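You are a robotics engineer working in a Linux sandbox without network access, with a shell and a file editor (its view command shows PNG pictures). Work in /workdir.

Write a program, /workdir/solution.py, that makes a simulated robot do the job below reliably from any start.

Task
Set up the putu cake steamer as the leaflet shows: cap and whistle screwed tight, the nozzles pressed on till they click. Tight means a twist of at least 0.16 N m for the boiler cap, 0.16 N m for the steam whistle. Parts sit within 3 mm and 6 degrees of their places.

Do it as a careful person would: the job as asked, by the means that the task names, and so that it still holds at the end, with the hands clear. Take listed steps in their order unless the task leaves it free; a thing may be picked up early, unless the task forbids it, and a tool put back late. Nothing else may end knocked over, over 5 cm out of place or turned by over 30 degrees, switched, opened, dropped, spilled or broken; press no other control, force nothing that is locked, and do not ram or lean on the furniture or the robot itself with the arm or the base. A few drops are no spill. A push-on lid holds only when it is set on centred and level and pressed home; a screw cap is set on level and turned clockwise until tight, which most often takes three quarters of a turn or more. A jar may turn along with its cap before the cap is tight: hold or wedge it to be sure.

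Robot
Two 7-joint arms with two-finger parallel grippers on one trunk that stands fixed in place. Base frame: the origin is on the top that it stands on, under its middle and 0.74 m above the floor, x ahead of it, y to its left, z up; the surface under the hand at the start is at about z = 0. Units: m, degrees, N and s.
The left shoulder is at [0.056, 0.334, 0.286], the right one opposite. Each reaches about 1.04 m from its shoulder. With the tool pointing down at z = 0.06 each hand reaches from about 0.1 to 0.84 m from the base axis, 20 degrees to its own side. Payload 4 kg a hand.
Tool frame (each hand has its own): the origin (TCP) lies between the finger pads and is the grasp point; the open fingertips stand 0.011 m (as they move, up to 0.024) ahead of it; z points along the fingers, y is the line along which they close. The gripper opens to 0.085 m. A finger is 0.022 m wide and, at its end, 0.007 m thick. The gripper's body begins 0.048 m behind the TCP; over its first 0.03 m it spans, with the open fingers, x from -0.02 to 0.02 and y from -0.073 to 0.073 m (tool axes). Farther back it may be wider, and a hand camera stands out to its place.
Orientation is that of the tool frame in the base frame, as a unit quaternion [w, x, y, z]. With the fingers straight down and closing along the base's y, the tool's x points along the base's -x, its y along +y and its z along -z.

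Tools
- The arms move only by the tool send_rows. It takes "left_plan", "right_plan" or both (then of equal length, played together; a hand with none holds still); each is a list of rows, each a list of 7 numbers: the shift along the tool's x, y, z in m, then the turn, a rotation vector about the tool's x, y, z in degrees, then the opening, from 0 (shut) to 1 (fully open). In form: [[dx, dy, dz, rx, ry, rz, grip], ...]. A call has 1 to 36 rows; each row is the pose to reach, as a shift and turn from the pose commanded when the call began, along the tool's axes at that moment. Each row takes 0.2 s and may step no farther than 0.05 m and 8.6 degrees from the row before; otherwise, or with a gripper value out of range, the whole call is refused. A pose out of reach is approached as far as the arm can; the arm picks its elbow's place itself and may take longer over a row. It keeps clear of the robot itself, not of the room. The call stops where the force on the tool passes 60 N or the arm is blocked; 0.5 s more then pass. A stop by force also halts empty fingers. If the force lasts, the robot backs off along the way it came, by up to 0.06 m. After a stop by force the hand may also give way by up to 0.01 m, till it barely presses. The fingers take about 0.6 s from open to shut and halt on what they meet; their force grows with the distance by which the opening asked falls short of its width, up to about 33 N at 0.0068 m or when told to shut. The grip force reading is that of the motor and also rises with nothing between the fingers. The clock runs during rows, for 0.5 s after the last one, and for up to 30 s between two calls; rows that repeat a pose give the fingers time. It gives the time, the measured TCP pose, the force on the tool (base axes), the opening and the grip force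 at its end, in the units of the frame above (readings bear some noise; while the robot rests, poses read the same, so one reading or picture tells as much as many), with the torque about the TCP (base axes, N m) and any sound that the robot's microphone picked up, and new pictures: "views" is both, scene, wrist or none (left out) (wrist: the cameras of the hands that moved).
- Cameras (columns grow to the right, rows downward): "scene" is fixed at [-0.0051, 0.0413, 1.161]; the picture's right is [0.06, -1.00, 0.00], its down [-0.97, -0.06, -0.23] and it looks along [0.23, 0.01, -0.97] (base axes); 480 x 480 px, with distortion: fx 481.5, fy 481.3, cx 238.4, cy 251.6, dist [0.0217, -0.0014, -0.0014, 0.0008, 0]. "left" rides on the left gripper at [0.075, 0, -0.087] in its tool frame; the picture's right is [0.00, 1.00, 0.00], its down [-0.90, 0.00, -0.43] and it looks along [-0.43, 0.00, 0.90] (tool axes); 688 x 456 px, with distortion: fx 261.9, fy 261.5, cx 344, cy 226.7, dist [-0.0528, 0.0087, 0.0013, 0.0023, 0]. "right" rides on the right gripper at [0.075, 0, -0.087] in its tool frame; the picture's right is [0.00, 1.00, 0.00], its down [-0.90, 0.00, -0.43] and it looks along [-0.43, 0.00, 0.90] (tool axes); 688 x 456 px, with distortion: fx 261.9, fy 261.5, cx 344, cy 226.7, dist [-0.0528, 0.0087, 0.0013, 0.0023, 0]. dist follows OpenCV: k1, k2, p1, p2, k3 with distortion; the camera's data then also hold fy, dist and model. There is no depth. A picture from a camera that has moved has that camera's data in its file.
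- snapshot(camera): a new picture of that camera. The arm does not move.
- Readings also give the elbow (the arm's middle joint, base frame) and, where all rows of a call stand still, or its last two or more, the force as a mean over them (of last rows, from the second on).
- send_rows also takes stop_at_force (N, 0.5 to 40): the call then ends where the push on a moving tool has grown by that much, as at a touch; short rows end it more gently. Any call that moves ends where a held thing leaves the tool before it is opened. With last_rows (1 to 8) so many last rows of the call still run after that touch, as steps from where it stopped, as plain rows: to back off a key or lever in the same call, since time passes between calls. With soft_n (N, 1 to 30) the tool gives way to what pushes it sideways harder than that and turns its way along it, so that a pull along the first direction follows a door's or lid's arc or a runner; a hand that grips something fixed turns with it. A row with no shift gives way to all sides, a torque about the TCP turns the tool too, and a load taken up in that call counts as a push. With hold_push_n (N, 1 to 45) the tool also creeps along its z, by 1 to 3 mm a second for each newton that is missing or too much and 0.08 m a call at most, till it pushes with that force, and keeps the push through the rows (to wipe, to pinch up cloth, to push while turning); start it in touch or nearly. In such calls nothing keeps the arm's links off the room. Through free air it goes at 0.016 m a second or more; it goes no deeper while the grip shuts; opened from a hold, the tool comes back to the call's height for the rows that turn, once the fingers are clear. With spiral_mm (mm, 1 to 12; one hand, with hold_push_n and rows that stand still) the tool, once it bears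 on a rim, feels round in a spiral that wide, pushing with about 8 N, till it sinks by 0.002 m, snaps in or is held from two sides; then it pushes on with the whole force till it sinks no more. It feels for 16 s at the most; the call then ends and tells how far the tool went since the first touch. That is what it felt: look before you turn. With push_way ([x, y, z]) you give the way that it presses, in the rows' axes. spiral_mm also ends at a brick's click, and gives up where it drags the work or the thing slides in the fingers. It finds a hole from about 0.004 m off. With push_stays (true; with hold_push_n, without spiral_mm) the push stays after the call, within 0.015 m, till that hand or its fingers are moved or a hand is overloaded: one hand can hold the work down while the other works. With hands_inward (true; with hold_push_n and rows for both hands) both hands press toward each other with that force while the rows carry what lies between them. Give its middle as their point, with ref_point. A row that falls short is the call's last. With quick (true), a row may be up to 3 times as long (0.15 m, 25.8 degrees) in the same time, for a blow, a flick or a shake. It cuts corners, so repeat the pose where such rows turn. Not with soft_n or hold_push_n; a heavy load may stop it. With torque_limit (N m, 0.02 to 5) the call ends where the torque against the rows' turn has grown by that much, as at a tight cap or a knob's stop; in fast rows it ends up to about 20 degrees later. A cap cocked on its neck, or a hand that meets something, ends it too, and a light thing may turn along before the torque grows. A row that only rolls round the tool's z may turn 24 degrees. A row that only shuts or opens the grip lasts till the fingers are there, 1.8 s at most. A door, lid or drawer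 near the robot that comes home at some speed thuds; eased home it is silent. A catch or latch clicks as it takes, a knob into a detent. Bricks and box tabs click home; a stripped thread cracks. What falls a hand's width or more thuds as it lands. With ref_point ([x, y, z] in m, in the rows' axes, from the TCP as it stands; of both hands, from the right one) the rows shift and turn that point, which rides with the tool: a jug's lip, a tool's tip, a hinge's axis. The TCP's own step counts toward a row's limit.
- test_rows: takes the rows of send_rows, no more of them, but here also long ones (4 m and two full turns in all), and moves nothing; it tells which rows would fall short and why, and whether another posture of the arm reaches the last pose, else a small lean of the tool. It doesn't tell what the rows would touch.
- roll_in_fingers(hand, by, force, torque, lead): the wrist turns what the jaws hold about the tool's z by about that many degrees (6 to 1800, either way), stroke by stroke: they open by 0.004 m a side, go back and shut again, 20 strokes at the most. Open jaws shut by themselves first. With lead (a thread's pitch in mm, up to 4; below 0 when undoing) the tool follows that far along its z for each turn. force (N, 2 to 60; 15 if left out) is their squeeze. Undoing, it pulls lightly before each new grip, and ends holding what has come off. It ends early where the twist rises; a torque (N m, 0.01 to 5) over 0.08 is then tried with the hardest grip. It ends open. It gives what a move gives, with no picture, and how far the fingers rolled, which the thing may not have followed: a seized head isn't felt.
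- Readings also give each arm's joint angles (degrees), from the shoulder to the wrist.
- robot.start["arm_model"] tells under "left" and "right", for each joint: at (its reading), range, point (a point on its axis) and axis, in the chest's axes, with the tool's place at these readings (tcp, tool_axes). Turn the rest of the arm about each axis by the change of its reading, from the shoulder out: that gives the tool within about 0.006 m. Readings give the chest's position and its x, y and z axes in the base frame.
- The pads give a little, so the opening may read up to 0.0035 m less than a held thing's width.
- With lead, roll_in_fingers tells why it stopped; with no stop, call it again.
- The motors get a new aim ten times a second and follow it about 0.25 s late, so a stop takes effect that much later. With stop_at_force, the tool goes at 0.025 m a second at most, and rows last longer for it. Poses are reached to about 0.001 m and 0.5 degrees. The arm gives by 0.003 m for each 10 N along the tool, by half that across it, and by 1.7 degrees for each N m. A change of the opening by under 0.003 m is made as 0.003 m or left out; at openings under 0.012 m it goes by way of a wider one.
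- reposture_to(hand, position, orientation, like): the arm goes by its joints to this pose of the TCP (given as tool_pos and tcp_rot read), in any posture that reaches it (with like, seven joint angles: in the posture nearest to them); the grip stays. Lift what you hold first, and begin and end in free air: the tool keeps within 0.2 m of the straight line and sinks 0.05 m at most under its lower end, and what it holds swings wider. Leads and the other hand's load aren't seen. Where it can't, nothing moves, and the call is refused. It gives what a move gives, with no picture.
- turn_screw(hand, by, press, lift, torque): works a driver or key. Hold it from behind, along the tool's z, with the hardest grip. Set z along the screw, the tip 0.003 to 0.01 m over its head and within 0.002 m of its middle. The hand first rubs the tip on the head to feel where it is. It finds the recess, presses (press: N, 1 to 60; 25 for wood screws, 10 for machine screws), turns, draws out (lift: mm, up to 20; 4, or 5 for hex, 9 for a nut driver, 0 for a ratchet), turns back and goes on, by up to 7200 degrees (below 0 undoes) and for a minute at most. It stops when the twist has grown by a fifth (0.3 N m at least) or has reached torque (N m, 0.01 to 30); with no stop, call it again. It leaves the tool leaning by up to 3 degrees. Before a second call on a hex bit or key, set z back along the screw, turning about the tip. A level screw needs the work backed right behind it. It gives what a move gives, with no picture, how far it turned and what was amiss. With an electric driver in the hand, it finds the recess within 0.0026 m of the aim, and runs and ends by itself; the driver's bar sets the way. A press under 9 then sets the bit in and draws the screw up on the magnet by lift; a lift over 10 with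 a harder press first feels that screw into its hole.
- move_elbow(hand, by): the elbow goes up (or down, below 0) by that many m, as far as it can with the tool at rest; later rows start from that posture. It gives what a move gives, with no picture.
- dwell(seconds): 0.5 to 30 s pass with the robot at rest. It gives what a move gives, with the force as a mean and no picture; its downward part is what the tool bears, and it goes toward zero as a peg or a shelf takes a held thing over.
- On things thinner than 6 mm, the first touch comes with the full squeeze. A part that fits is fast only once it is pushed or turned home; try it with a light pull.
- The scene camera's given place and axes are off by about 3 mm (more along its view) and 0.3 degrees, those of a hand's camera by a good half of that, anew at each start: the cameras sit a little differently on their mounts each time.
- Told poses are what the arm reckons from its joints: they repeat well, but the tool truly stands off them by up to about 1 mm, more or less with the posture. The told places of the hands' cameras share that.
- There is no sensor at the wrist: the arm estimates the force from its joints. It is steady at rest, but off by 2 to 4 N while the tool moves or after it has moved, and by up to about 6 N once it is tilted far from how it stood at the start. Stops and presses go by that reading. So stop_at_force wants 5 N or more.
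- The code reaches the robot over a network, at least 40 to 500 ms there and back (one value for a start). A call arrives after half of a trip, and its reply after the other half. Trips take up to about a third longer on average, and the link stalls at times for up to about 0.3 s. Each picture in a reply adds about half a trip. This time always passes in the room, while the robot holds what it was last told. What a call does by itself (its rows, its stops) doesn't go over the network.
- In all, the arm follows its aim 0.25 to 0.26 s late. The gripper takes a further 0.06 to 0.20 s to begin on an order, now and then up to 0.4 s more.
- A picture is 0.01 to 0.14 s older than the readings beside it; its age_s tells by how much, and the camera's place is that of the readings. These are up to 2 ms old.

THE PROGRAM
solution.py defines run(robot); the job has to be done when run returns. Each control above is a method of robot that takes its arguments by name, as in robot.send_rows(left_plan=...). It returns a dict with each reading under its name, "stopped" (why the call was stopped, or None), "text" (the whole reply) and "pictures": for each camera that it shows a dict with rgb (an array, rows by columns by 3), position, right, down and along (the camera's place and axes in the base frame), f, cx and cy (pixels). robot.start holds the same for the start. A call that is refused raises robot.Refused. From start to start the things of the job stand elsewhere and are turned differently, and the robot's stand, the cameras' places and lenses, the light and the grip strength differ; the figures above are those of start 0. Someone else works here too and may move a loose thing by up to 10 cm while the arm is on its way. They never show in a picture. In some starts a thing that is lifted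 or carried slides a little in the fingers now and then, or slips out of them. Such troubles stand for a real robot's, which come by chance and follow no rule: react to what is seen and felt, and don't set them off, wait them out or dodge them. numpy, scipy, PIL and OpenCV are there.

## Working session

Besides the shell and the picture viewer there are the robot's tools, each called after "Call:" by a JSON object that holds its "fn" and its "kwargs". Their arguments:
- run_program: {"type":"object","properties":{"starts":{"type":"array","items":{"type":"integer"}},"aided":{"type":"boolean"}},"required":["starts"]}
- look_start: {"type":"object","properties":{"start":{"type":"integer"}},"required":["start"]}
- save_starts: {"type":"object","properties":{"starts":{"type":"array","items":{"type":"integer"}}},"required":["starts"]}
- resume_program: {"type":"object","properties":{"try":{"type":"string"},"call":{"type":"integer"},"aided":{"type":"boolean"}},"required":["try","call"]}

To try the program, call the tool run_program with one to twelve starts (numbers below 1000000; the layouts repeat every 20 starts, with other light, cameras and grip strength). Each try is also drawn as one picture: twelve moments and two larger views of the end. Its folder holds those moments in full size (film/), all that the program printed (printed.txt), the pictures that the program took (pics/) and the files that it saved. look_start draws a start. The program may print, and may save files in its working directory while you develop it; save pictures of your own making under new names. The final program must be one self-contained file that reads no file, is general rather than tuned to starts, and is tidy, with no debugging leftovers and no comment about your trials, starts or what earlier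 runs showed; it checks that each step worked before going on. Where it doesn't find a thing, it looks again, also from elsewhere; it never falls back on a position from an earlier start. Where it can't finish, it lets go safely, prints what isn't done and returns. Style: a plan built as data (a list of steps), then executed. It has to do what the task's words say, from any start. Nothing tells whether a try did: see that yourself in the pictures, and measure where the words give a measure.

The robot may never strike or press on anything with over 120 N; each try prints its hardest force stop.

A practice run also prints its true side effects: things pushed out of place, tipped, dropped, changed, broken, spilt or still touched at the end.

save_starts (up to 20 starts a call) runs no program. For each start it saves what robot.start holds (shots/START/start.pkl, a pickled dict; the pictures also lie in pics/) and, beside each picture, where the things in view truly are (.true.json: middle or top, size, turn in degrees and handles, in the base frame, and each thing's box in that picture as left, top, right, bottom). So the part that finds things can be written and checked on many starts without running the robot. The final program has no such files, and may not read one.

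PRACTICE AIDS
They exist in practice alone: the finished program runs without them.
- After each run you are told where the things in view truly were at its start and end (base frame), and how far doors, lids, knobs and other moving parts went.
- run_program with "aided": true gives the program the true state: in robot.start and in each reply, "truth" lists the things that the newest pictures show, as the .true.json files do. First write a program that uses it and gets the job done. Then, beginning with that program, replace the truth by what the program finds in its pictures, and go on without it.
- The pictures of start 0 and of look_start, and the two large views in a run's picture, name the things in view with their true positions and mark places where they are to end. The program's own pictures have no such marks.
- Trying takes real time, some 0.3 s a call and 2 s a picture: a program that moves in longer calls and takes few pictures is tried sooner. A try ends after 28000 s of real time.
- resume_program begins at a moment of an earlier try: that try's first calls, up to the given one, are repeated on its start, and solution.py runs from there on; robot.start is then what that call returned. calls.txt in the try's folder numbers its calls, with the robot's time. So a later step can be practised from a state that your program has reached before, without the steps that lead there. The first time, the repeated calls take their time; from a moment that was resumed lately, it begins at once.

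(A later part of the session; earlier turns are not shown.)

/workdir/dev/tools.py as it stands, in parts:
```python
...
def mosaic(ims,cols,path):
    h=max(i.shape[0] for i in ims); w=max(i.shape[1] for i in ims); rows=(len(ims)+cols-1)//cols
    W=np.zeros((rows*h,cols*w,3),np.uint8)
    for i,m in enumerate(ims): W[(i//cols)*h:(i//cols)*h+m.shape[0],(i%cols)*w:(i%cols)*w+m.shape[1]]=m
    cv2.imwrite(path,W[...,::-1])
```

```bash
cd /workdir/dev && wc -l *.py && cat m1_geo.py m2_view.py
```

```text
   34 base.py
   20 ex1.py
   30 ex2.py
   39 ex3.py
   27 ex3b.py
   16 ex4.py
   21 kin0.py
   30 learn_boiler.py
   66 learn_grip.py
   68 m1_geo.py
  223 m2_view.py
   50 m3_shapes.py
  111 m4_arm.py
  133 m6_hand.py
   22 tools.py
  890 total
"""Sets up the putu cake steamer in the order of its leaflet.

The job is a list of steps (PLAN). Every part is a solid of revolution: it is found in the hand
cameras' pictures, fitted by its edges, taken, measured again in the fingers, put in its place by
feel and then checked. All lengths are in metres and all angles in degrees unless named otherwise.
"""
import heapq
from dataclasses import dataclass

import cv2
import numpy as np
from scipy import ndimage, spatial
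from scipy.spatial.transform import Rotation

HANDS = ("left", "right")
UP = np.array([0.0, 0.0, 1.0])
FINGERS_DOWN = np.diag([-1.0, 1.0, -1.0])


class StepFailed(Exception):
    """An action did not have the result that it should have."""


# ---------------------------------------------------------------- geometry

def unit(v):
    return v / np.maximum(np.linalg.norm(v, axis=-1, keepdims=True), 1e-12)


def turn(axis, degrees):
    return Rotation.from_rotvec(np.asarray(axis, float) * degrees, degrees=True).as_matrix()


def turn_between(a, b):
    """The shortest turn that takes direction a to direction b."""
    normal = np.cross(a, b)
    if np.linalg.norm(normal) < 1e-9:
        normal = square_to(a)[0]
    return turn(unit(normal), angle_between(a, b))


def angle_between(a, b):
    return float(np.degrees(np.arccos(np.clip(np.dot(unit(a), unit(b)), -1, 1))))


def square_to(axis):
    """Two unit vectors square to the axis and to each other."""
    first = unit(np.cross(axis, [1.0, 0, 0] if abs(axis[0]) < 0.8 else [0, 1.0, 0]))
    return first, np.cross(axis, first)


def tool_frame(yaw, lean=0.0):
    """The tool's axes, fingers down; a positive lean lifts the side that carries the camera."""
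    return turn(UP, yaw) @ turn([0, 1, 0], lean) @ FINGERS_DOWN


def from_quaternion(q):
    return Rotation.from_quat([*q[1:], q[0]]).as_matrix()


def to_quaternion(frame):
    x, y, z, w = Rotation.from_matrix(frame).as_quat()
    return [float(w), float(x), float(y), float(z)]


def wrap(radians):
    return (radians + np.pi) % (2 * np.pi) - np.pi


# ---------------------------------------------------------------- pictures and edge fitting

FULL_GAP = 0.085
CAMERA_IN_TOOL = np.array([0.075, 0.0, -0.087])
CAMERA_AXES_IN_TOOL = np.array([[0, 1, 0], [-0.9027, 0, -0.4303], [-0.4303, 0, 0.9027]])


def fingertip(gap):
    """How far the fingertips stand ahead of the TCP at this opening."""
    link = 0.05715
    return 0.024 - link * (0.9954 - np.sqrt(1 - (gap / 2 / link - 0.096) ** 2))


def box_corners(xs, ys, zs):
    return [(x, y, z) for x in xs for y in ys for z in zs]


class View:
    """One picture of a hand's camera, with the pose and the opening of that hand."""

    def __init__(self, picture, gap, mount):
        self.rgb = picture["rgb"].astype(np.float32)
        self.lens = [picture["f"], picture["fy"], picture["cx"] - 0.5, picture["cy"] - 0.5, *picture["dist"]]
        told = np.array([picture[k] for k in ("right", "down", "along")])
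        self.tool = Rotation.from_matrix(told.T @ CAMERA_AXES_IN_TOOL).as_matrix()
        self.tcp = np.array(picture["position"]) - self.tool @ CAMERA_IN_TOOL
        self.gap = gap
        smooth = cv2.GaussianBlur(self.rgb, (0, 0), 0.7)
        level = cv2.GaussianBlur(self.rgb.mean(2), (0, 0), 2) + 0.15 * np.percentile(self.rgb, 90)
        gx, gy = (cv2.Scharr(smooth, -1, i, 1 - i) / (32 * level[..., None]) for i in (1, 0))
        self.tensor = np.dstack([(gx * gx).sum(2), (gx * gy).sum(2), (gy * gy).sum(2)])
        self.remount(mount)

    def remount(self, mount):
        """Applies the camera's shift and turn on its mount, both in the tool's axes."""
        self.eye = self.tcp + self.tool @ (CAMERA_IN_TOOL + mount[:3])
        self.axes = CAMERA_AXES_IN_TOOL @ (self.tool @ turn(mount[3:], 1)).T
        self.open = np.zeros(self.rgb.shape[:2], np.float32)
        self.open[3:-3, 3:-3] = 1
        for corners in self.gripper_blocks():
            hull = cv2.convexHull(self.project(self.tcp + np.array(corners) @ self.tool.T).astype(np.float32))
            cv2.fillConvexPoly(self.open, np.round(hull).astype(np.int32), 0)
        self.open = cv2.erode(self.open, np.ones((5, 5)))

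    def gripper_blocks(self):
        half, tip = self.gap / 2, fingertip(self.gap)
        yield box_corners((-0.02, 0.02), (-0.07, 0.07), (-0.052, -0.075))
        for s in (-1, 1):
            joint = box_corners((-0.0195, 0.0195), (s * (half + 0.002), s * (half + 0.02)), [tip - 0.046])
            yield box_corners((-0.011, 0.011), (s * half, s * (half + 0.007)), (tip, tip - 0.038))
            yield box_corners((-0.008, 0.008), (s * half, s * (half + 0.015)), (tip - 0.004, tip - 0.046))
            yield joint + box_corners((-0.0195, 0.0195), (s * 0.006, s * 0.06), [-0.078])
            yield box_corners((-0.014, 0.014), (s * (half + 0.005), s * (half + 0.036)), (tip - 0.04, -0.078))

    def project(self, points):
        f, fy, cx, cy, k1, k2, p1, p2, k3 = self.lens
        local = (points - self.eye) @ self.axes.T
        depth = np.maximum(local[..., 2], 0.4 * np.hypot(local[..., 0], local[..., 1]) + 1e-6)
        x, y = local[..., 0] / depth, local[..., 1] / depth
        r2 = x * x + y * y
        gain = 1 + r2 * (k1 + r2 * (k2 + r2 * k3))
        return np.stack([cx + f * (x * gain + 2 * p1 * x * y + p2 * (r2 + 2 * x * x)),
                         cy + fy * (y * gain + p1 * (r2 + 2 * y * y) + 2 * p2 * x * y)], -1)

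    @staticmethod
    def sample(image, pixels, how=cv2.INTER_LINEAR):
        flat = pixels.reshape(-1, 2).astype(np.float32)
        rows = np.resize(flat, (len(flat) // 1024 + 1, 1024, 2))
        values = cv2.remap(image, rows, None, how).reshape(-1, *image.shape[2:])
        return values[:len(flat)].reshape(pixels.shape[:-1] + image.shape[2:])

    def sees(self, points):
        return self.sample(self.open, self.project(points)) > 0.99

    def colours(self, points):
        return self.sample(self.rgb, self.project(points))

    def normals(self, points, tangents):
        along = unit(self.project(points + 1e-4 * tangents) - self.project(points))
        return np.stack([-along[..., 1], along[..., 0]], -1)

    def contrast(self, pixels, normals, how=cv2.INTER_LINEAR):
        """The picture's gradient along the normals, less the gradient square to them."""
        xx, xy, yy = np.moveaxis(self.sample(self.tensor, pixels, how), -1, 0)
        nx, ny = normals[..., 0], normals[..., 1]
        across = np.maximum(xx * nx * nx + 2 * xy * nx * ny + yy * ny * ny, 0)
        return np.sqrt(across) - np.sqrt(np.maximum(xx + yy - across, 0))

    def evidence(self, pixels, normals):
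        """From 0 to 1: how clearly an edge with this normal runs through each pixel."""
        contrast = np.maximum(self.contrast(pixels, normals), 0) ** 2
        return contrast / (contrast + 0.04 ** 2)

    def trace(self, pixels, normals, reach):
        """The distance along each normal to the likeliest edge within reach, and its weight."""
        steps = np.arange(-reach - 0.5, reach + 0.6, 0.5)
        profile = self.contrast(pixels[:, None] + normals[:, None] * steps[:, None], normals[:, None],
                                cv2.INTER_CUBIC)
        before, here, after = profile[:, :-2], profile[:, 1:-1], profile[:, 2:]
        peaks = np.where((here >= before) & (here > after) & (here > 0.02), here, 0)
        best = np.argmax(np.sqrt(peaks) * np.exp(-(steps[1:-1] / reach) ** 2), 1)
        a, b, c, peak = (v[np.arange(len(best)), best] for v in (before, here, after, peaks))
        offset = steps[1:-1][best] + 0.25 * (a - c) / np.minimum(a - 2 * b + c, -1e-9)
        return np.where(peak > 0, offset, 0), peak ** 2 / (peak ** 2 + 0.04 ** 2)


class Outline:
    """A shape given by straight edges that are always in sight."""

    def __init__(self, segments, spacing):
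        runs = [np.linspace(a, b, int(np.linalg.norm(b - a) / spacing) + 2) for a, b in segments]
        self.points = np.vstack(runs)
        self.tangents = np.vstack([np.tile(unit(run[-1] - run[0]), (len(run), 1)) for run in runs])

    def edges(self, _eye):
        return self.points, self.tangents


def visible_edges(view, shape, origin, frame, hidden=None):
    """The shape's edge points and tangents that the view shows, in the shape's own axes."""
    points, tangents = shape.edges((view.eye - origin) @ frame)
    if hidden is not False:
        placed = origin + points @ frame.T
        shown = view.sees(placed)
        if hidden:
            shown &= ~hidden(view, placed)
        points, tangents = points[shown], tangents[shown]
    return points, tangents


@dataclass
class Fit:
    values: np.ndarray
    support: float
    count: int


def fit_edges(views, bodies, spread, start=None, reaches=(3, 2, 1.5, 1.5), hidden=None):
    """Fits the values that place some shapes to the edges in the views.

    bodies(values, view) lists (shape, origin, frame); spread tells how far each value is expected
    to be from zero. hidden(view, points) marks points that something else covers; if it is False,
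    not even the gripper does. The result's support is the share of the edges that were found.
    """
    spread = np.asarray(spread, float)
    values = np.zeros(len(spread)) if start is None else np.array(start, float)
    support, count = 0.0, 0
    for reach in reaches:
        misses, weights, slopes = [], [], []
        for view in views:
            nudged = [bodies(values + step, view) for step in np.diag(spread * 1e-3)]
            for i, (shape, origin, frame) in enumerate(bodies(values, view)):
                points, tangents = visible_edges(view, shape, origin, frame, hidden)
                if len(points) == 0:
                    continue
                placed = origin + points @ frame.T
                pixels, normals = view.project(placed), view.normals(placed, tangents @ frame.T)
                miss, weight = view.trace(pixels, normals, reach)
                moved = view.project(np.array([n[i][1] + points @ n[i][2].T for n in nudged]))
                slopes.append(((moved - pixels) * normals).sum(2).T * 1e3)
                misses.append(miss)
                weights.append(weight)
        if not misses:
            return Fit(values, 0.0, 0)
        miss, weight, slope = np.concatenate(misses), np.concatenate(weights), np.vstack(slopes)
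        step = np.zeros(len(spread))
        for width in (reach / 1.5, reach / 2.5, reach / 3):
            trust = weight / (1 + ((miss - slope @ step) / width) ** 2) ** 2
            step = np.linalg.solve(slope.T @ (slope * trust[:, None]) + np.eye(len(spread)),
                                   slope.T @ (miss * trust) - values / spread)
        values = values + step * spread
        support, count = float(np.mean(weight * np.exp(-((miss - slope @ step) / 0.9) ** 2))), len(miss)
    return Fit(values, support, count)


def best_shift(views, bodies, shifts, hidden=None):
    """The shift of the shapes that lays most of their edges on edges in the views, and that share."""
    total, count = np.zeros(len(shifts)), 0
    for view in views:
        for shape, origin, frame in bodies(view):
            points, tangents = visible_edges(view, shape, origin, frame, hidden)
            if len(points):
                placed = origin + points @ frame.T
                normals = view.normals(placed, tangents @ frame.T)
                total += view.evidence(view.project(placed + shifts[:, None]), normals).sum(1)
                count += len(points)
    return shifts[total.argmax()], total.max() / max(count, 1)


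def grid(step, *half_sizes):
    axes = [np.arange(-round(h / step), round(h / step) + 1) * step for h in half_sizes]
    return np.stack(np.meshgrid(*axes, indexing="ij"), -1).reshape(-1, len(axes))


# Straight edges of one half of the open gripper, in mm in the tool frame.
GRIPPER_EDGES = np.array([
    [[9.3, -42.5, 10.68], [-3.4, -42.5, 10.64]], [[-10.65, -42.5, -0.91], [-10.65, -42.5, -28.62]],
    [[10.84, -49.15, 5.88], [11.83, -48.6, -24.06]], [[11.08, -43.85, 5.95], [11.0, -43.96, -24.1]],
    [[10.98, -49.69, -26.58], [11.41, -46.01, -26.75]], [[6.48, -56.21, -2.74], [7.01, -55.87, -21.39]],
    [[17.15, -28.92, -49.58], [16.93, -17.36, -62.96]], [[11.87, -73.65, -42.38], [11.71, -71.75, -59.01]],
    [[10.2, -14.35, -48.36], [10.25, -9.15, -48.39]], [[10.26, -6.21, -48.83], [10.07, -1.01, -50.12]]]) / 1000
GRIPPER = Outline(np.vstack([GRIPPER_EDGES, GRIPPER_EDGES * [1, -1, 1]]), 0.0015)


def find_mount(views):
    """How a hand's camera sits on its mount, from pictures that show the hand's open fingers."""
    def gripper(mount, view):
        back = turn(mount[3:], 1).T
        origin = CAMERA_IN_TOOL - back @ (CAMERA_IN_TOOL + mount[:3])
        return [(GRIPPER, view.tcp + view.tool @ origin, view.tool @ back)]

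    shifts, votes = grid(0.0007, 0.0063, 0.0063, 0.0063), []
    for view in views:
        view.remount(np.zeros(6))
        shift, _ = best_shift([view], lambda v: gripper(np.zeros(6), v), shifts @ view.tool.T, False)
        votes.append(-shift @ view.tool)
    start = np.r_[np.median(votes, 0), 0, 0, 0]
    mount = fit_edges(views, gripper, [0.002] * 3 + [0.12] * 3, start, (4, 3, 2, 1.5), False).values
    for view in views:
        view.remount(mount)
    return mount
```

```bash
cd /workdir/dev && cat m3_shapes.py m4_arm.py m6_hand.py tools.py ex4.py
```

```text
# ---------------------------------------------------------------- the things of the job

class Solid:
    """A solid of revolution about its z axis, given by its profile of (radius, height) in mm."""

    def __init__(self, profile, bore=0.0, marks=(), faint=()):
        self.profile, self.bore = np.array(profile) / 1000, bore / 1000
        self.height, self.radius = self.profile[-1, 1], self.profile[:, 0].max()
        rings = [r for r in profile if r not in faint] + list(marks)
        self.rings = np.array(rings + ([(bore, 0), (bore, profile[-1][1])] if bore else [])) / 1000

    def radius_at(self, z):
        heights = self.profile[:, 1] + 1e-7 * np.arange(len(self.profile))
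        return np.interp(z, heights, self.profile[:, 0], left=0, right=0)

    def blocks(self, points, eye):
        """Which points the solid hides from the eye."""
        steps = np.geomspace(0.001, 0.09, 22)[:, None]
        along = points[:, None] + unit(eye - points)[:, None] * steps
        r, z = np.hypot(along[..., 0], along[..., 1]), along[..., 2]
        solid = np.minimum(self.radius_at(z - 2e-4), self.radius_at(z + 2e-4))
        return ((r < solid - 1e-4) & (r > self.bore * 1.01 - 1e-9)).any(1)

    def edges(self, eye):
        points, tangents = [], []
        for r, z in self.rings:
            a = np.linspace(0, 2 * np.pi, int(10 + r * 2000), endpoint=False)
            points.append(np.c_[r * np.cos(a), r * np.sin(a), np.full_like(a, z)])
            tangents.append(np.c_[-np.sin(a), np.cos(a), 0 * a])
        for (r0, z0), (r1, z1) in zip(self.profile, self.profile[1:]):
            if r0 == r1 and np.hypot(*eye[:2]) > 1.2 * r0:
                z = np.linspace(z0, z1, int((z1 - z0) / 0.0025) + 3)[1:-1]
                for side in (-1, 1):
                    a = np.arctan2(eye[1], eye[0]) + side * np.arccos(r0 / np.hypot(*eye[:2]))
                    points.append(np.c_[r0 * np.cos(a) + 0 * z, r0 * np.sin(a) + 0 * z, z])
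                    tangents.append(np.tile(UP, (len(z), 1)))
        points, tangents = np.vstack(points), np.vstack(tangents)
        shown = ~self.blocks(points, eye)
        return points[shown], tangents[shown]

    def skin(self, eye):
        """Points on the faces that the eye sees."""
        outline = np.vstack([[self.bore, 0], self.profile, [self.bore, self.height]])
        run = np.r_[0, np.cumsum(np.linalg.norm(np.diff(outline, axis=0), axis=1) * (outline[1:, 0] + outline[:-1, 0]) + 1e-9)]
        at = (np.arange(300) + 0.5) / 300 * run[-1]
        r, z, a = np.interp(at, run, outline[:, 0]), np.interp(at, run, outline[:, 1]), np.arange(300) * 2.39996
        points = np.c_[r * np.cos(a), r * np.sin(a), z]
        return points[~self.blocks(points, eye)]


# ---------------------------------------------------------------- the arms' kinematics and bulk

# Balls that cover the upright arm: (joints before it, height over the shoulder, sideways, radius).
ARM_BALLS = np.array(
    [(0, z, 0, 0.05) for z in (-0.26, -0.21, -0.16)]
    + [(1, -0.09, 0, 0.055), (1, 0, -0.03, 0.055), (1, 0, 0.03, 0.055)]
    + [(2, z, 0, 0.06) for z in (0.08, 0.14, 0.2)] + [(3, z, 0, 0.06) for z in (0.27, 0.34)]
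    + [(3, 0.42, -0.03, 0.055), (3, 0.42, 0.03, 0.055)]
    + [(4, z, 0, 0.052) for z in (0.5, 0.56, 0.62)] + [(5, 0.68, 0, 0.048)]
    + [(5, 0.735, -0.02, 0.045), (5, 0.735, 0.02, 0.045), (6, 0.79, 0, 0.046), (6, 0.84, 0, 0.042)])
COLUMN_BALLS = 6


def hand_balls(gap):
    """Balls (x, y, z, radius) in the tool frame that cover the gripper and its cameras."""
    tip, balls = fingertip(gap), []
    for side in (-1, 1):
        pad = side * (gap / 2 + 0.0035)
        balls += [(x, pad, tip - back, 0.0036) for x in (-0.0075, 0, 0.0075)
                  for back in (0.0036, 0.011, 0.019)]
        balls += [(x, pad + side * 0.006, tip - back, 0.009) for x in (-0.004, 0.004)
                  for back in (0.026, 0.036)]
        knuckle = np.array([pad + side * 0.014, tip - 0.048])
        for y, z in np.linspace(knuckle, [side * (0.05 + 0.06 * gap), -0.085], 3):
            balls += [(x, y, z, 0.014) for x in (-0.007, 0.007)]
    balls += [(0, y, -0.068, 0.021) for y in (-0.02, 0, 0.02)]
    balls += [(0, 0, -0.105, 0.042), (0, 0, -0.14, 0.044), (0, 0, -0.175, 0.042)]
    balls += [(0.08, 0, -0.098, 0.028), (0.055, 0, -0.115, 0.022)]
    balls += [(0.055, y, -0.158, 0.028) for y in (-0.028, 0, 0.028)]
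    return np.array(balls)


def axis_turns(axis, radians):
    k = np.cross(np.eye(3), axis)
    return np.eye(3) + np.sin(radians)[:, None, None] * k + (1 - np.cos(radians))[:, None, None] * (k @ k)


class Kinematics:
    """A 7-joint arm; joint angles are in radians, in arrays with one posture to a row."""

    def __init__(self, model, chest):
        self.points = np.array(model["point"]) + chest
        self.axes = unit(np.array(model["axis"]))
        self.tcp, self.tool = np.array(model["tcp"]) + chest, np.array(model["tool_axes"]).T
        self.limits = np.radians(model["range"]).T
        upright = self.forward(-np.radians([model["at"]]))
        self.tcp, self.tool, self.points, self.axes = (a[0] for a in upright[:4])
        self.shoulder = np.array([*self.points[0, :2], self.points[1, 2]])
        self.sense = np.sign(self.axes[:, 1] + self.axes[:, 2])
        self.upper, self.fore = np.diff(self.points[[1, 3, 5], 2])
        self.wrist_to_tcp = self.tcp[2] - self.points[5, 2]

    def forward(self, q):
        """TCP, tool axes, the joints' points and axes, and the centres of the arm's balls."""
        frame, shift = np.tile(np.eye(3), (len(q), 1, 1)), np.zeros((len(q), 3))
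        frames, shifts = [frame], [shift]
        for point, axis, angle in zip(self.points, self.axes, q.T):
            step = axis_turns(axis, angle)
            shift = shift + np.einsum("nij,nj->ni", frame, point - step @ point)
            frame = frame @ step
            frames.append(frame)
            shifts.append(shift)
        frames, shifts = np.stack(frames, 1), np.stack(shifts, 1)
        link = ARM_BALLS[:, 0].astype(int)
        rest = np.array([*self.points[0, :2], self.points[1, 2]]) + ARM_BALLS[:, [0, 2, 1]] * [0, 1, 1]
        return (frame @ self.tcp + shift, frame @ self.tool,
                np.einsum("nkij,kj->nki", frames[:, :7], self.points) + shifts[:, :7],
                np.einsum("nkij,kj->nki", frames[:, :7], self.axes),
                np.einsum("nkij,kj->nki", frames[:, link], rest) + shifts[:, link])

    def follow(self, q, position, frame, rounds=4):
        """The postures nearest to q that reach the poses, and which of them do so within range."""
        q = q.copy()
        for _ in range(rounds):
            at, axes, points, joint_axes, _ = self.forward(q)
            miss = np.hstack([position - at, Rotation.from_matrix(frame @ axes.transpose(0, 2, 1)).as_rotvec()])
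            jac = np.concatenate([np.cross(joint_axes, at[:, None] - points), joint_axes], 2)
            step = (jac @ np.linalg.solve(jac.transpose(0, 2, 1) @ jac + 1e-5 * np.eye(6), miss[..., None]))[..., 0]
            q += step / np.maximum(1, np.abs(step).max(1, keepdims=True) / 0.3)
        return q, (np.linalg.norm(miss[:, :3], axis=1) < 0.002) & self.in_range(q)

    def in_range(self, q):
        spare = np.radians([6, 6, 6, 2.5, 6, 4, 6])
        return ((q > self.limits[0] + spare) & (q < self.limits[1] - spare)).all(1) & (q[:, 3] > 0.35)

    def postures(self, position, frame, swings=(0, -20, 20, -45, 45)):
        """Elbow-up postures that reach the pose, for several swings of the elbow."""
        reach = position - frame[:, 2] * self.wrist_to_tcp - self.shoulder
        bend = (reach @ reach - self.upper ** 2 - self.fore ** 2) / (2 * self.upper * self.fore)
        if not -0.82 < bend < 0.95:
            return np.empty((0, 7))
        q4, q3 = np.arccos(bend), np.radians(swings)
        ahead, aside = self.fore * np.sin(q4) * np.cos(q3), self.fore * np.sin(q4) * np.sin(q3)
        out = np.sqrt(np.maximum(reach[:2] @ reach[:2] - aside ** 2, 1e-6))
        q2 = np.arctan2(out, reach[2]) - np.arctan2(ahead, self.upper + self.fore * bend)
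        q1 = np.arctan2(reach[1], reach[0]) - np.arctan2(aside, out)
        forearm = Rotation.from_euler("ZYZ", np.c_[q1, q2, q3]).as_matrix() @ turn([0, 1, 0], np.degrees(q4))
        w = forearm.transpose(0, 2, 1) @ frame @ self.tool.T
        q5, q6 = np.arctan2(w[:, 1, 2], w[:, 0, 2]), np.arccos(np.clip(w[:, 2, 2], -1, 1))
        q7 = np.arctan2(w[:, 2, 1], -w[:, 2, 0])
        arm = np.c_[q1, q2, q3, np.full_like(q1, q4)]
        q = np.vstack([np.c_[arm, q5, q6, q7], np.c_[arm, q5 + np.pi, -q6, q7 + np.pi]])
        q, good = self.follow(wrap(q * self.sense), position, frame)
        return q[good & (np.abs(q[:, 4]) < np.radians(110))]


def ball_distance(points, balls):
    flat = points.reshape(-1, 3)
    return (spatial.distance.cdist(flat, balls[:, :3]) - balls[:, 3]).min(1).reshape(points.shape[:-1])


# ---------------------------------------------------------------- moving a hand

ARM_MARGIN, TRAVEL_MARGIN, TRAVEL_HEIGHT = 0.015, 0.02, 0.09
REST_POSTURE = np.radians([0, -22, 0, 108, 0, 94, 150])


class Hand:
    """One arm with its gripper and camera; its moves are checked against the known room."""

    def __init__(self, name, robot, room):
        self.name, self.robot, self.room = name, robot, room
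        self.side = 1 if name == "left" else -1
        self.arm = Kinematics(robot.start["arm_model"][name], np.array(robot.start["chest position"]))
        self.other, self.mount, self.opening = None, np.zeros(6), 1.0
        self.load = np.empty((0, 4))
        self.read(robot.start)

    def read(self, reply):
        self.reply = reply
        self.position = np.array(reply[self.name + "_tool_pos"])
        self.frame = from_quaternion(reply[self.name + "_tcp_rot"])
        self.posture = np.radians(reply[self.name + "_joint angles"])
        self.gap = reply[self.name + "_finger_gap"]
        return reply

    def look(self):
        reply = self.read(self.robot.snapshot(camera=self.name))
        return View(reply["pictures"][self.name], self.gap, self.mount)

    def play(self, rows, **options):
        plan = [[*map(float, row), self.opening] for row in rows]
        return self.read(self.robot.send_rows(**{self.name + "_plan": plan}, views="none", **options))

    def shift(self, by, step=0.03, **options):
        """Moves the tool along a straight line; tells whether it got to the end."""
        count = int(np.linalg.norm(by) / step) + 1
        shares = np.r_[np.arange(1, count + 1) / count, 1]
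        return not self.play([[*(by @ self.frame * s), 0, 0, 0] for s in shares], **options)["stopped"]

    def set_gap(self, gap):
        self.opening = float(np.clip(gap / FULL_GAP, 0, 1))
        self.play([np.zeros(6)])

    def balls(self, postures, tool_balls):
        """The centres of the arm's balls and of the given balls of the tool frame."""
        position, frame, _, _, arm = self.arm.forward(postures)
        return arm, position[:, None] + tool_balls[:, :3] @ frame.transpose(0, 2, 1)

    def bulk(self):
        """The balls that cover this arm as it stands."""
        tool = np.vstack([hand_balls(self.gap), self.load])
        arm, hand = self.balls(self.posture[None], tool)
        return np.c_[np.vstack([arm[0], hand[0]]), np.r_[ARM_BALLS[:, 3], tool[:, 3]]]

    def spare(self, postures, tool_balls, without=(), with_other=True):
        """The room left in each posture: around the arm, around the tool, and under the tool."""
        arm, tool = self.balls(postures, tool_balls)
        column = np.c_[arm[0, :COLUMN_BALLS], ARM_BALLS[:COLUMN_BALLS, 3]]
        arm, radii = arm[:, COLUMN_BALLS:], ARM_BALLS[COLUMN_BALLS:, 3]
        other = self.other.bulk() if with_other else self.other.bulk()[:COLUMN_BALLS]
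        other = other[other[:, 3] > 0.008] + [0, 0, 0, 0.015]
        around_arm = np.minimum(self.room.distance(arm), ball_distance(arm, other)) - radii
        around_tool = np.minimum(self.room.distance(tool, without),
                                 ball_distance(tool, np.vstack([other, column]))) - tool_balls[:, 3]
        return around_arm.min(1), around_tool.min(1), (tool[..., 2] - tool_balls[:, 3]).min(1)

    def route(self, goal):
        """The postures to pass on a clear way to the goal, or None."""
        tool = np.vstack([hand_balls(self.gap), self.load])
        ends = np.array([self.posture, goal])
        wanted = np.minimum([ARM_MARGIN, TRAVEL_MARGIN, TRAVEL_HEIGHT],
                            np.min(self.spare(ends, tool), axis=1) - 0.002)
        position, frame = self.arm.forward(ends)[:2]
        nodes = list(ends)
        for rise in (0.04, 0.1, 0.18):
            raised, good = self.arm.follow(ends, position + UP * rise, frame, 8)
            nodes += list(raised[good])
        middle = ends.mean(0)
        nodes += [np.r_[middle[0], np.radians([lean, 0, bend, 0, 180 - lean - bend]), roll]
                  for lean, bend in ((10, 100), (-5, 95)) for roll in (*ends[:, 6], middle[6])]

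        def clear(a, b):
            way = np.linspace(a, b, int(np.abs(b - a)[:6].max() / 0.04 + abs(b - a)[6] / 0.15) + 3)
            return (np.min(self.spare(way, tool), axis=1) >= wanted).all()

        reached, queue = set(), [(0.0, 0.0, [0])]
        while queue:
            _, cost, path = heapq.heappop(queue)
            if path[-1] in reached or (len(path) > 1 and not clear(nodes[path[-2]], nodes[path[-1]])):
                continue
            if path[-1] == 1:
                return [nodes[i] for i in path[1:]]
            reached.add(path[-1])
            for i, node in enumerate(nodes):
                longer = cost + 0.4 + np.abs(node - nodes[path[-1]]).max()
                heapq.heappush(queue, (longer + np.abs(goal - node).max(), longer, path + [i]))
        return None

    def travel(self, goal):
        """Goes to a posture through free air; the other arm makes way where it has to."""
        route = self.route(goal) if self.spare(goal[None], hand_balls(self.gap))[0][0] > 0 else None
        if route is None or self.crowded(goal):
            self.other.rest()
            route = self.route(goal)
        self.go_along(route)

    def crowded(self, goal):
        tool = hand_balls(self.gap)
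        arm, hand = self.balls(goal[None], tool)
        near = ball_distance(np.vstack([arm[0], hand[0]]), self.other.bulk()) - np.r_[ARM_BALLS[:, 3], tool[:, 3]]
        return near.min() < 0.1

    def go_along(self, route):
        if route is None:
            raise StepFailed(f"the {self.name} arm has no clear way")
        for posture in route:
            position, frame = (a[0] for a in self.arm.forward(posture[None])[:2])
            try:
                reply = self.read(self.robot.reposture_to(
                    hand=self.name, position=position.tolist(), orientation=to_quaternion(frame),
                    like=np.degrees(posture).tolist()))
            except self.robot.Refused as refusal:
                raise StepFailed(f"the {self.name} arm can't go there: {refusal}") from refusal
            if reply["stopped"] or np.linalg.norm(self.position - position) > 0.01:
                raise StepFailed(f"the {self.name} arm was stopped on its way")

    def rest(self):
        """Folds the arm up over its own column, out of the other arm's way."""
        posture = np.r_[REST_POSTURE[:6], np.clip(self.posture[6], -REST_POSTURE[6], REST_POSTURE[6])]
        if np.abs(posture - self.posture).max() > 0.2:
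            self.go_along(self.route(posture))

import json,pickle,numpy as np,cv2
def truth(k):
    T={}
    for c in ['scene','left','right']:
        for t in json.load(open(f'/workdir/shots/{k}/pics/000_{c}.true.json'))['things']:
            T[(t['name'],tuple(t['centre']))]=t
    return list(T.values())
def start(k): return pickle.load(open(f'/workdir/shots/{k}/start.pkl','rb'))
def proj(p,P):
    d=np.asarray(P)-p['position']; x=d@p['right']; y=d@p['down']; z=d@p['along']
    z=np.where(z<1e-3,1e-3,z)
    x=x/z;y=y/z; r2=x*x+y*y; k1,k2,p1,p2,k3=p['dist']
    g=1+k1*r2+k2*r2*r2+k3*r2**3
    u=x*g+2*p1*x*y+p2*(r2+2*x*x); v=y*g+p1*(r2+2*y*y)+2*p2*x*y
    return np.stack([p['f']*u+p['cx'],p['fy']*v+p['cy']],-1)
def warp(p,P):
    uv=proj(p,P).astype(np.float32); return cv2.remap(p['rgb'],uv[...,0],uv[...,1],cv2.INTER_CUBIC)
def mosaic(ims,cols,path):
    h=max(i.shape[0] for i in ims); w=max(i.shape[1] for i in ims); rows=(len(ims)+cols-1)//cols
    W=np.zeros((rows*h,cols*w,3),np.uint8)
    for i,m in enumerate(ims): W[(i//cols)*h:(i//cols)*h+m.shape[0],(i%cols)*w:(i%cols)*w+m.shape[1]]=m
    cv2.imwrite(path,W[...,::-1])
import pickle
class Room0:
    def distance(s,P,without=()):
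        return np.minimum.reduce([0.47-P[...,1],P[...,2],np.where(P[...,1]>-0.1,np.maximum((0.42+0.5*P[...,2]-P[...,0])*0.89,P[...,2]-0.27),1),np.maximum(P[...,2]-0.135,np.abs(P[...,1])-0.3)])
def run(robot):
    room=Room0(); H={n:Hand(n,robot,room) for n in HANDS}; H['left'].other=H['right']; H['right'].other=H['left']
    T=[t for t in robot.start['truth'] if 'boiler' in t['name'] and 'cap' not in t['name']][0]
    shots=[(n,robot.start['pictures'][n],robot.start['truth']) for n in HANDS]
    b=T['centre']
    for n,cam,yaw,lean in [('left',(0.37,0.28,0.38),25,12),('left',(0.24,0.27,0.34),35,25),('right',(b[0]+0.03,b[1],0.36),0,12),('right',(0.37,-0.28,0.36),-20,12),('right',(0.21,-0.28,0.33),-20,25)]:
        h=H[n]; R=tool_frame(yaw,lean); Q=h.arm.postures(np.array(cam)-R@CAMERA_IN_TOOL,R,(0,-20,20))
        a,t,_=h.spare(Q,hand_balls(0.085),with_other=False); Q=Q[(a>0.01)&(t>0.01)]
        if not len(Q): print('none',n,cam); continue
        h.travel(Q[np.abs(Q-h.posture).max(1).argmin()])
        r=robot.snapshot(camera=n); shots.append((n,r['pictures'][n],r['truth']))
    pickle.dump(shots,open('survey.pkl','wb'))
```

```bash
cd /workdir/dev && cat > /tmp/v1.py <<'E'
import sys,pickle; sys.path.insert(0,'/workdir/dev')
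from tools import *
k=sys.argv[1]
S=pickle.load(open(f'/workdir/runs/006_start{k}/survey.pkl','rb'))
print(len(S),[ (s[0],np.round(s[1]['position'],2).tolist()) for s in S])
mosaic([s[1]['rgb'] for s in S[1:]],2,'/tmp/m.png')
for t in S[-1][2][:3]: print(t)
E
python /tmp/v1.py 7
```

```text
7 [('left', [0.4, 0.26, 0.43]), ('right', [0.3, -0.06, 0.41]), ('left', [0.37, 0.28, 0.38]), ('left', [0.24, 0.27, 0.34]), ('right', [0.29, 0.01, 0.36]), ('right', [0.37, -0.28, 0.36]), ('right', [0.21, -0.28, 0.33])]
{'name': 'steamer boiler', 'centre': [0.258, 0.014, 0.068], 'size': [0.256, 0.19, 0.135], 'yaw': -178.0, 'tilt': 0, 'foot_top_z': [0.0, 0.135]}
{'name': 'sieve disc', 'centre': [0.19, -0.171, 0.01], 'size': [0.03, 0.03, 0.011], 'yaw': 180.0, 'tilt': 0, 'foot_top_z': [0.004, 0.015]}
{'name': 'green bamboo tube', 'centre': [0.297, -0.217, 0.042], 'size': [0.042, 0.042, 0.075], 'yaw': 21.0, 'tilt': 0, 'foot_top_z': [0.004, 0.079]}
```

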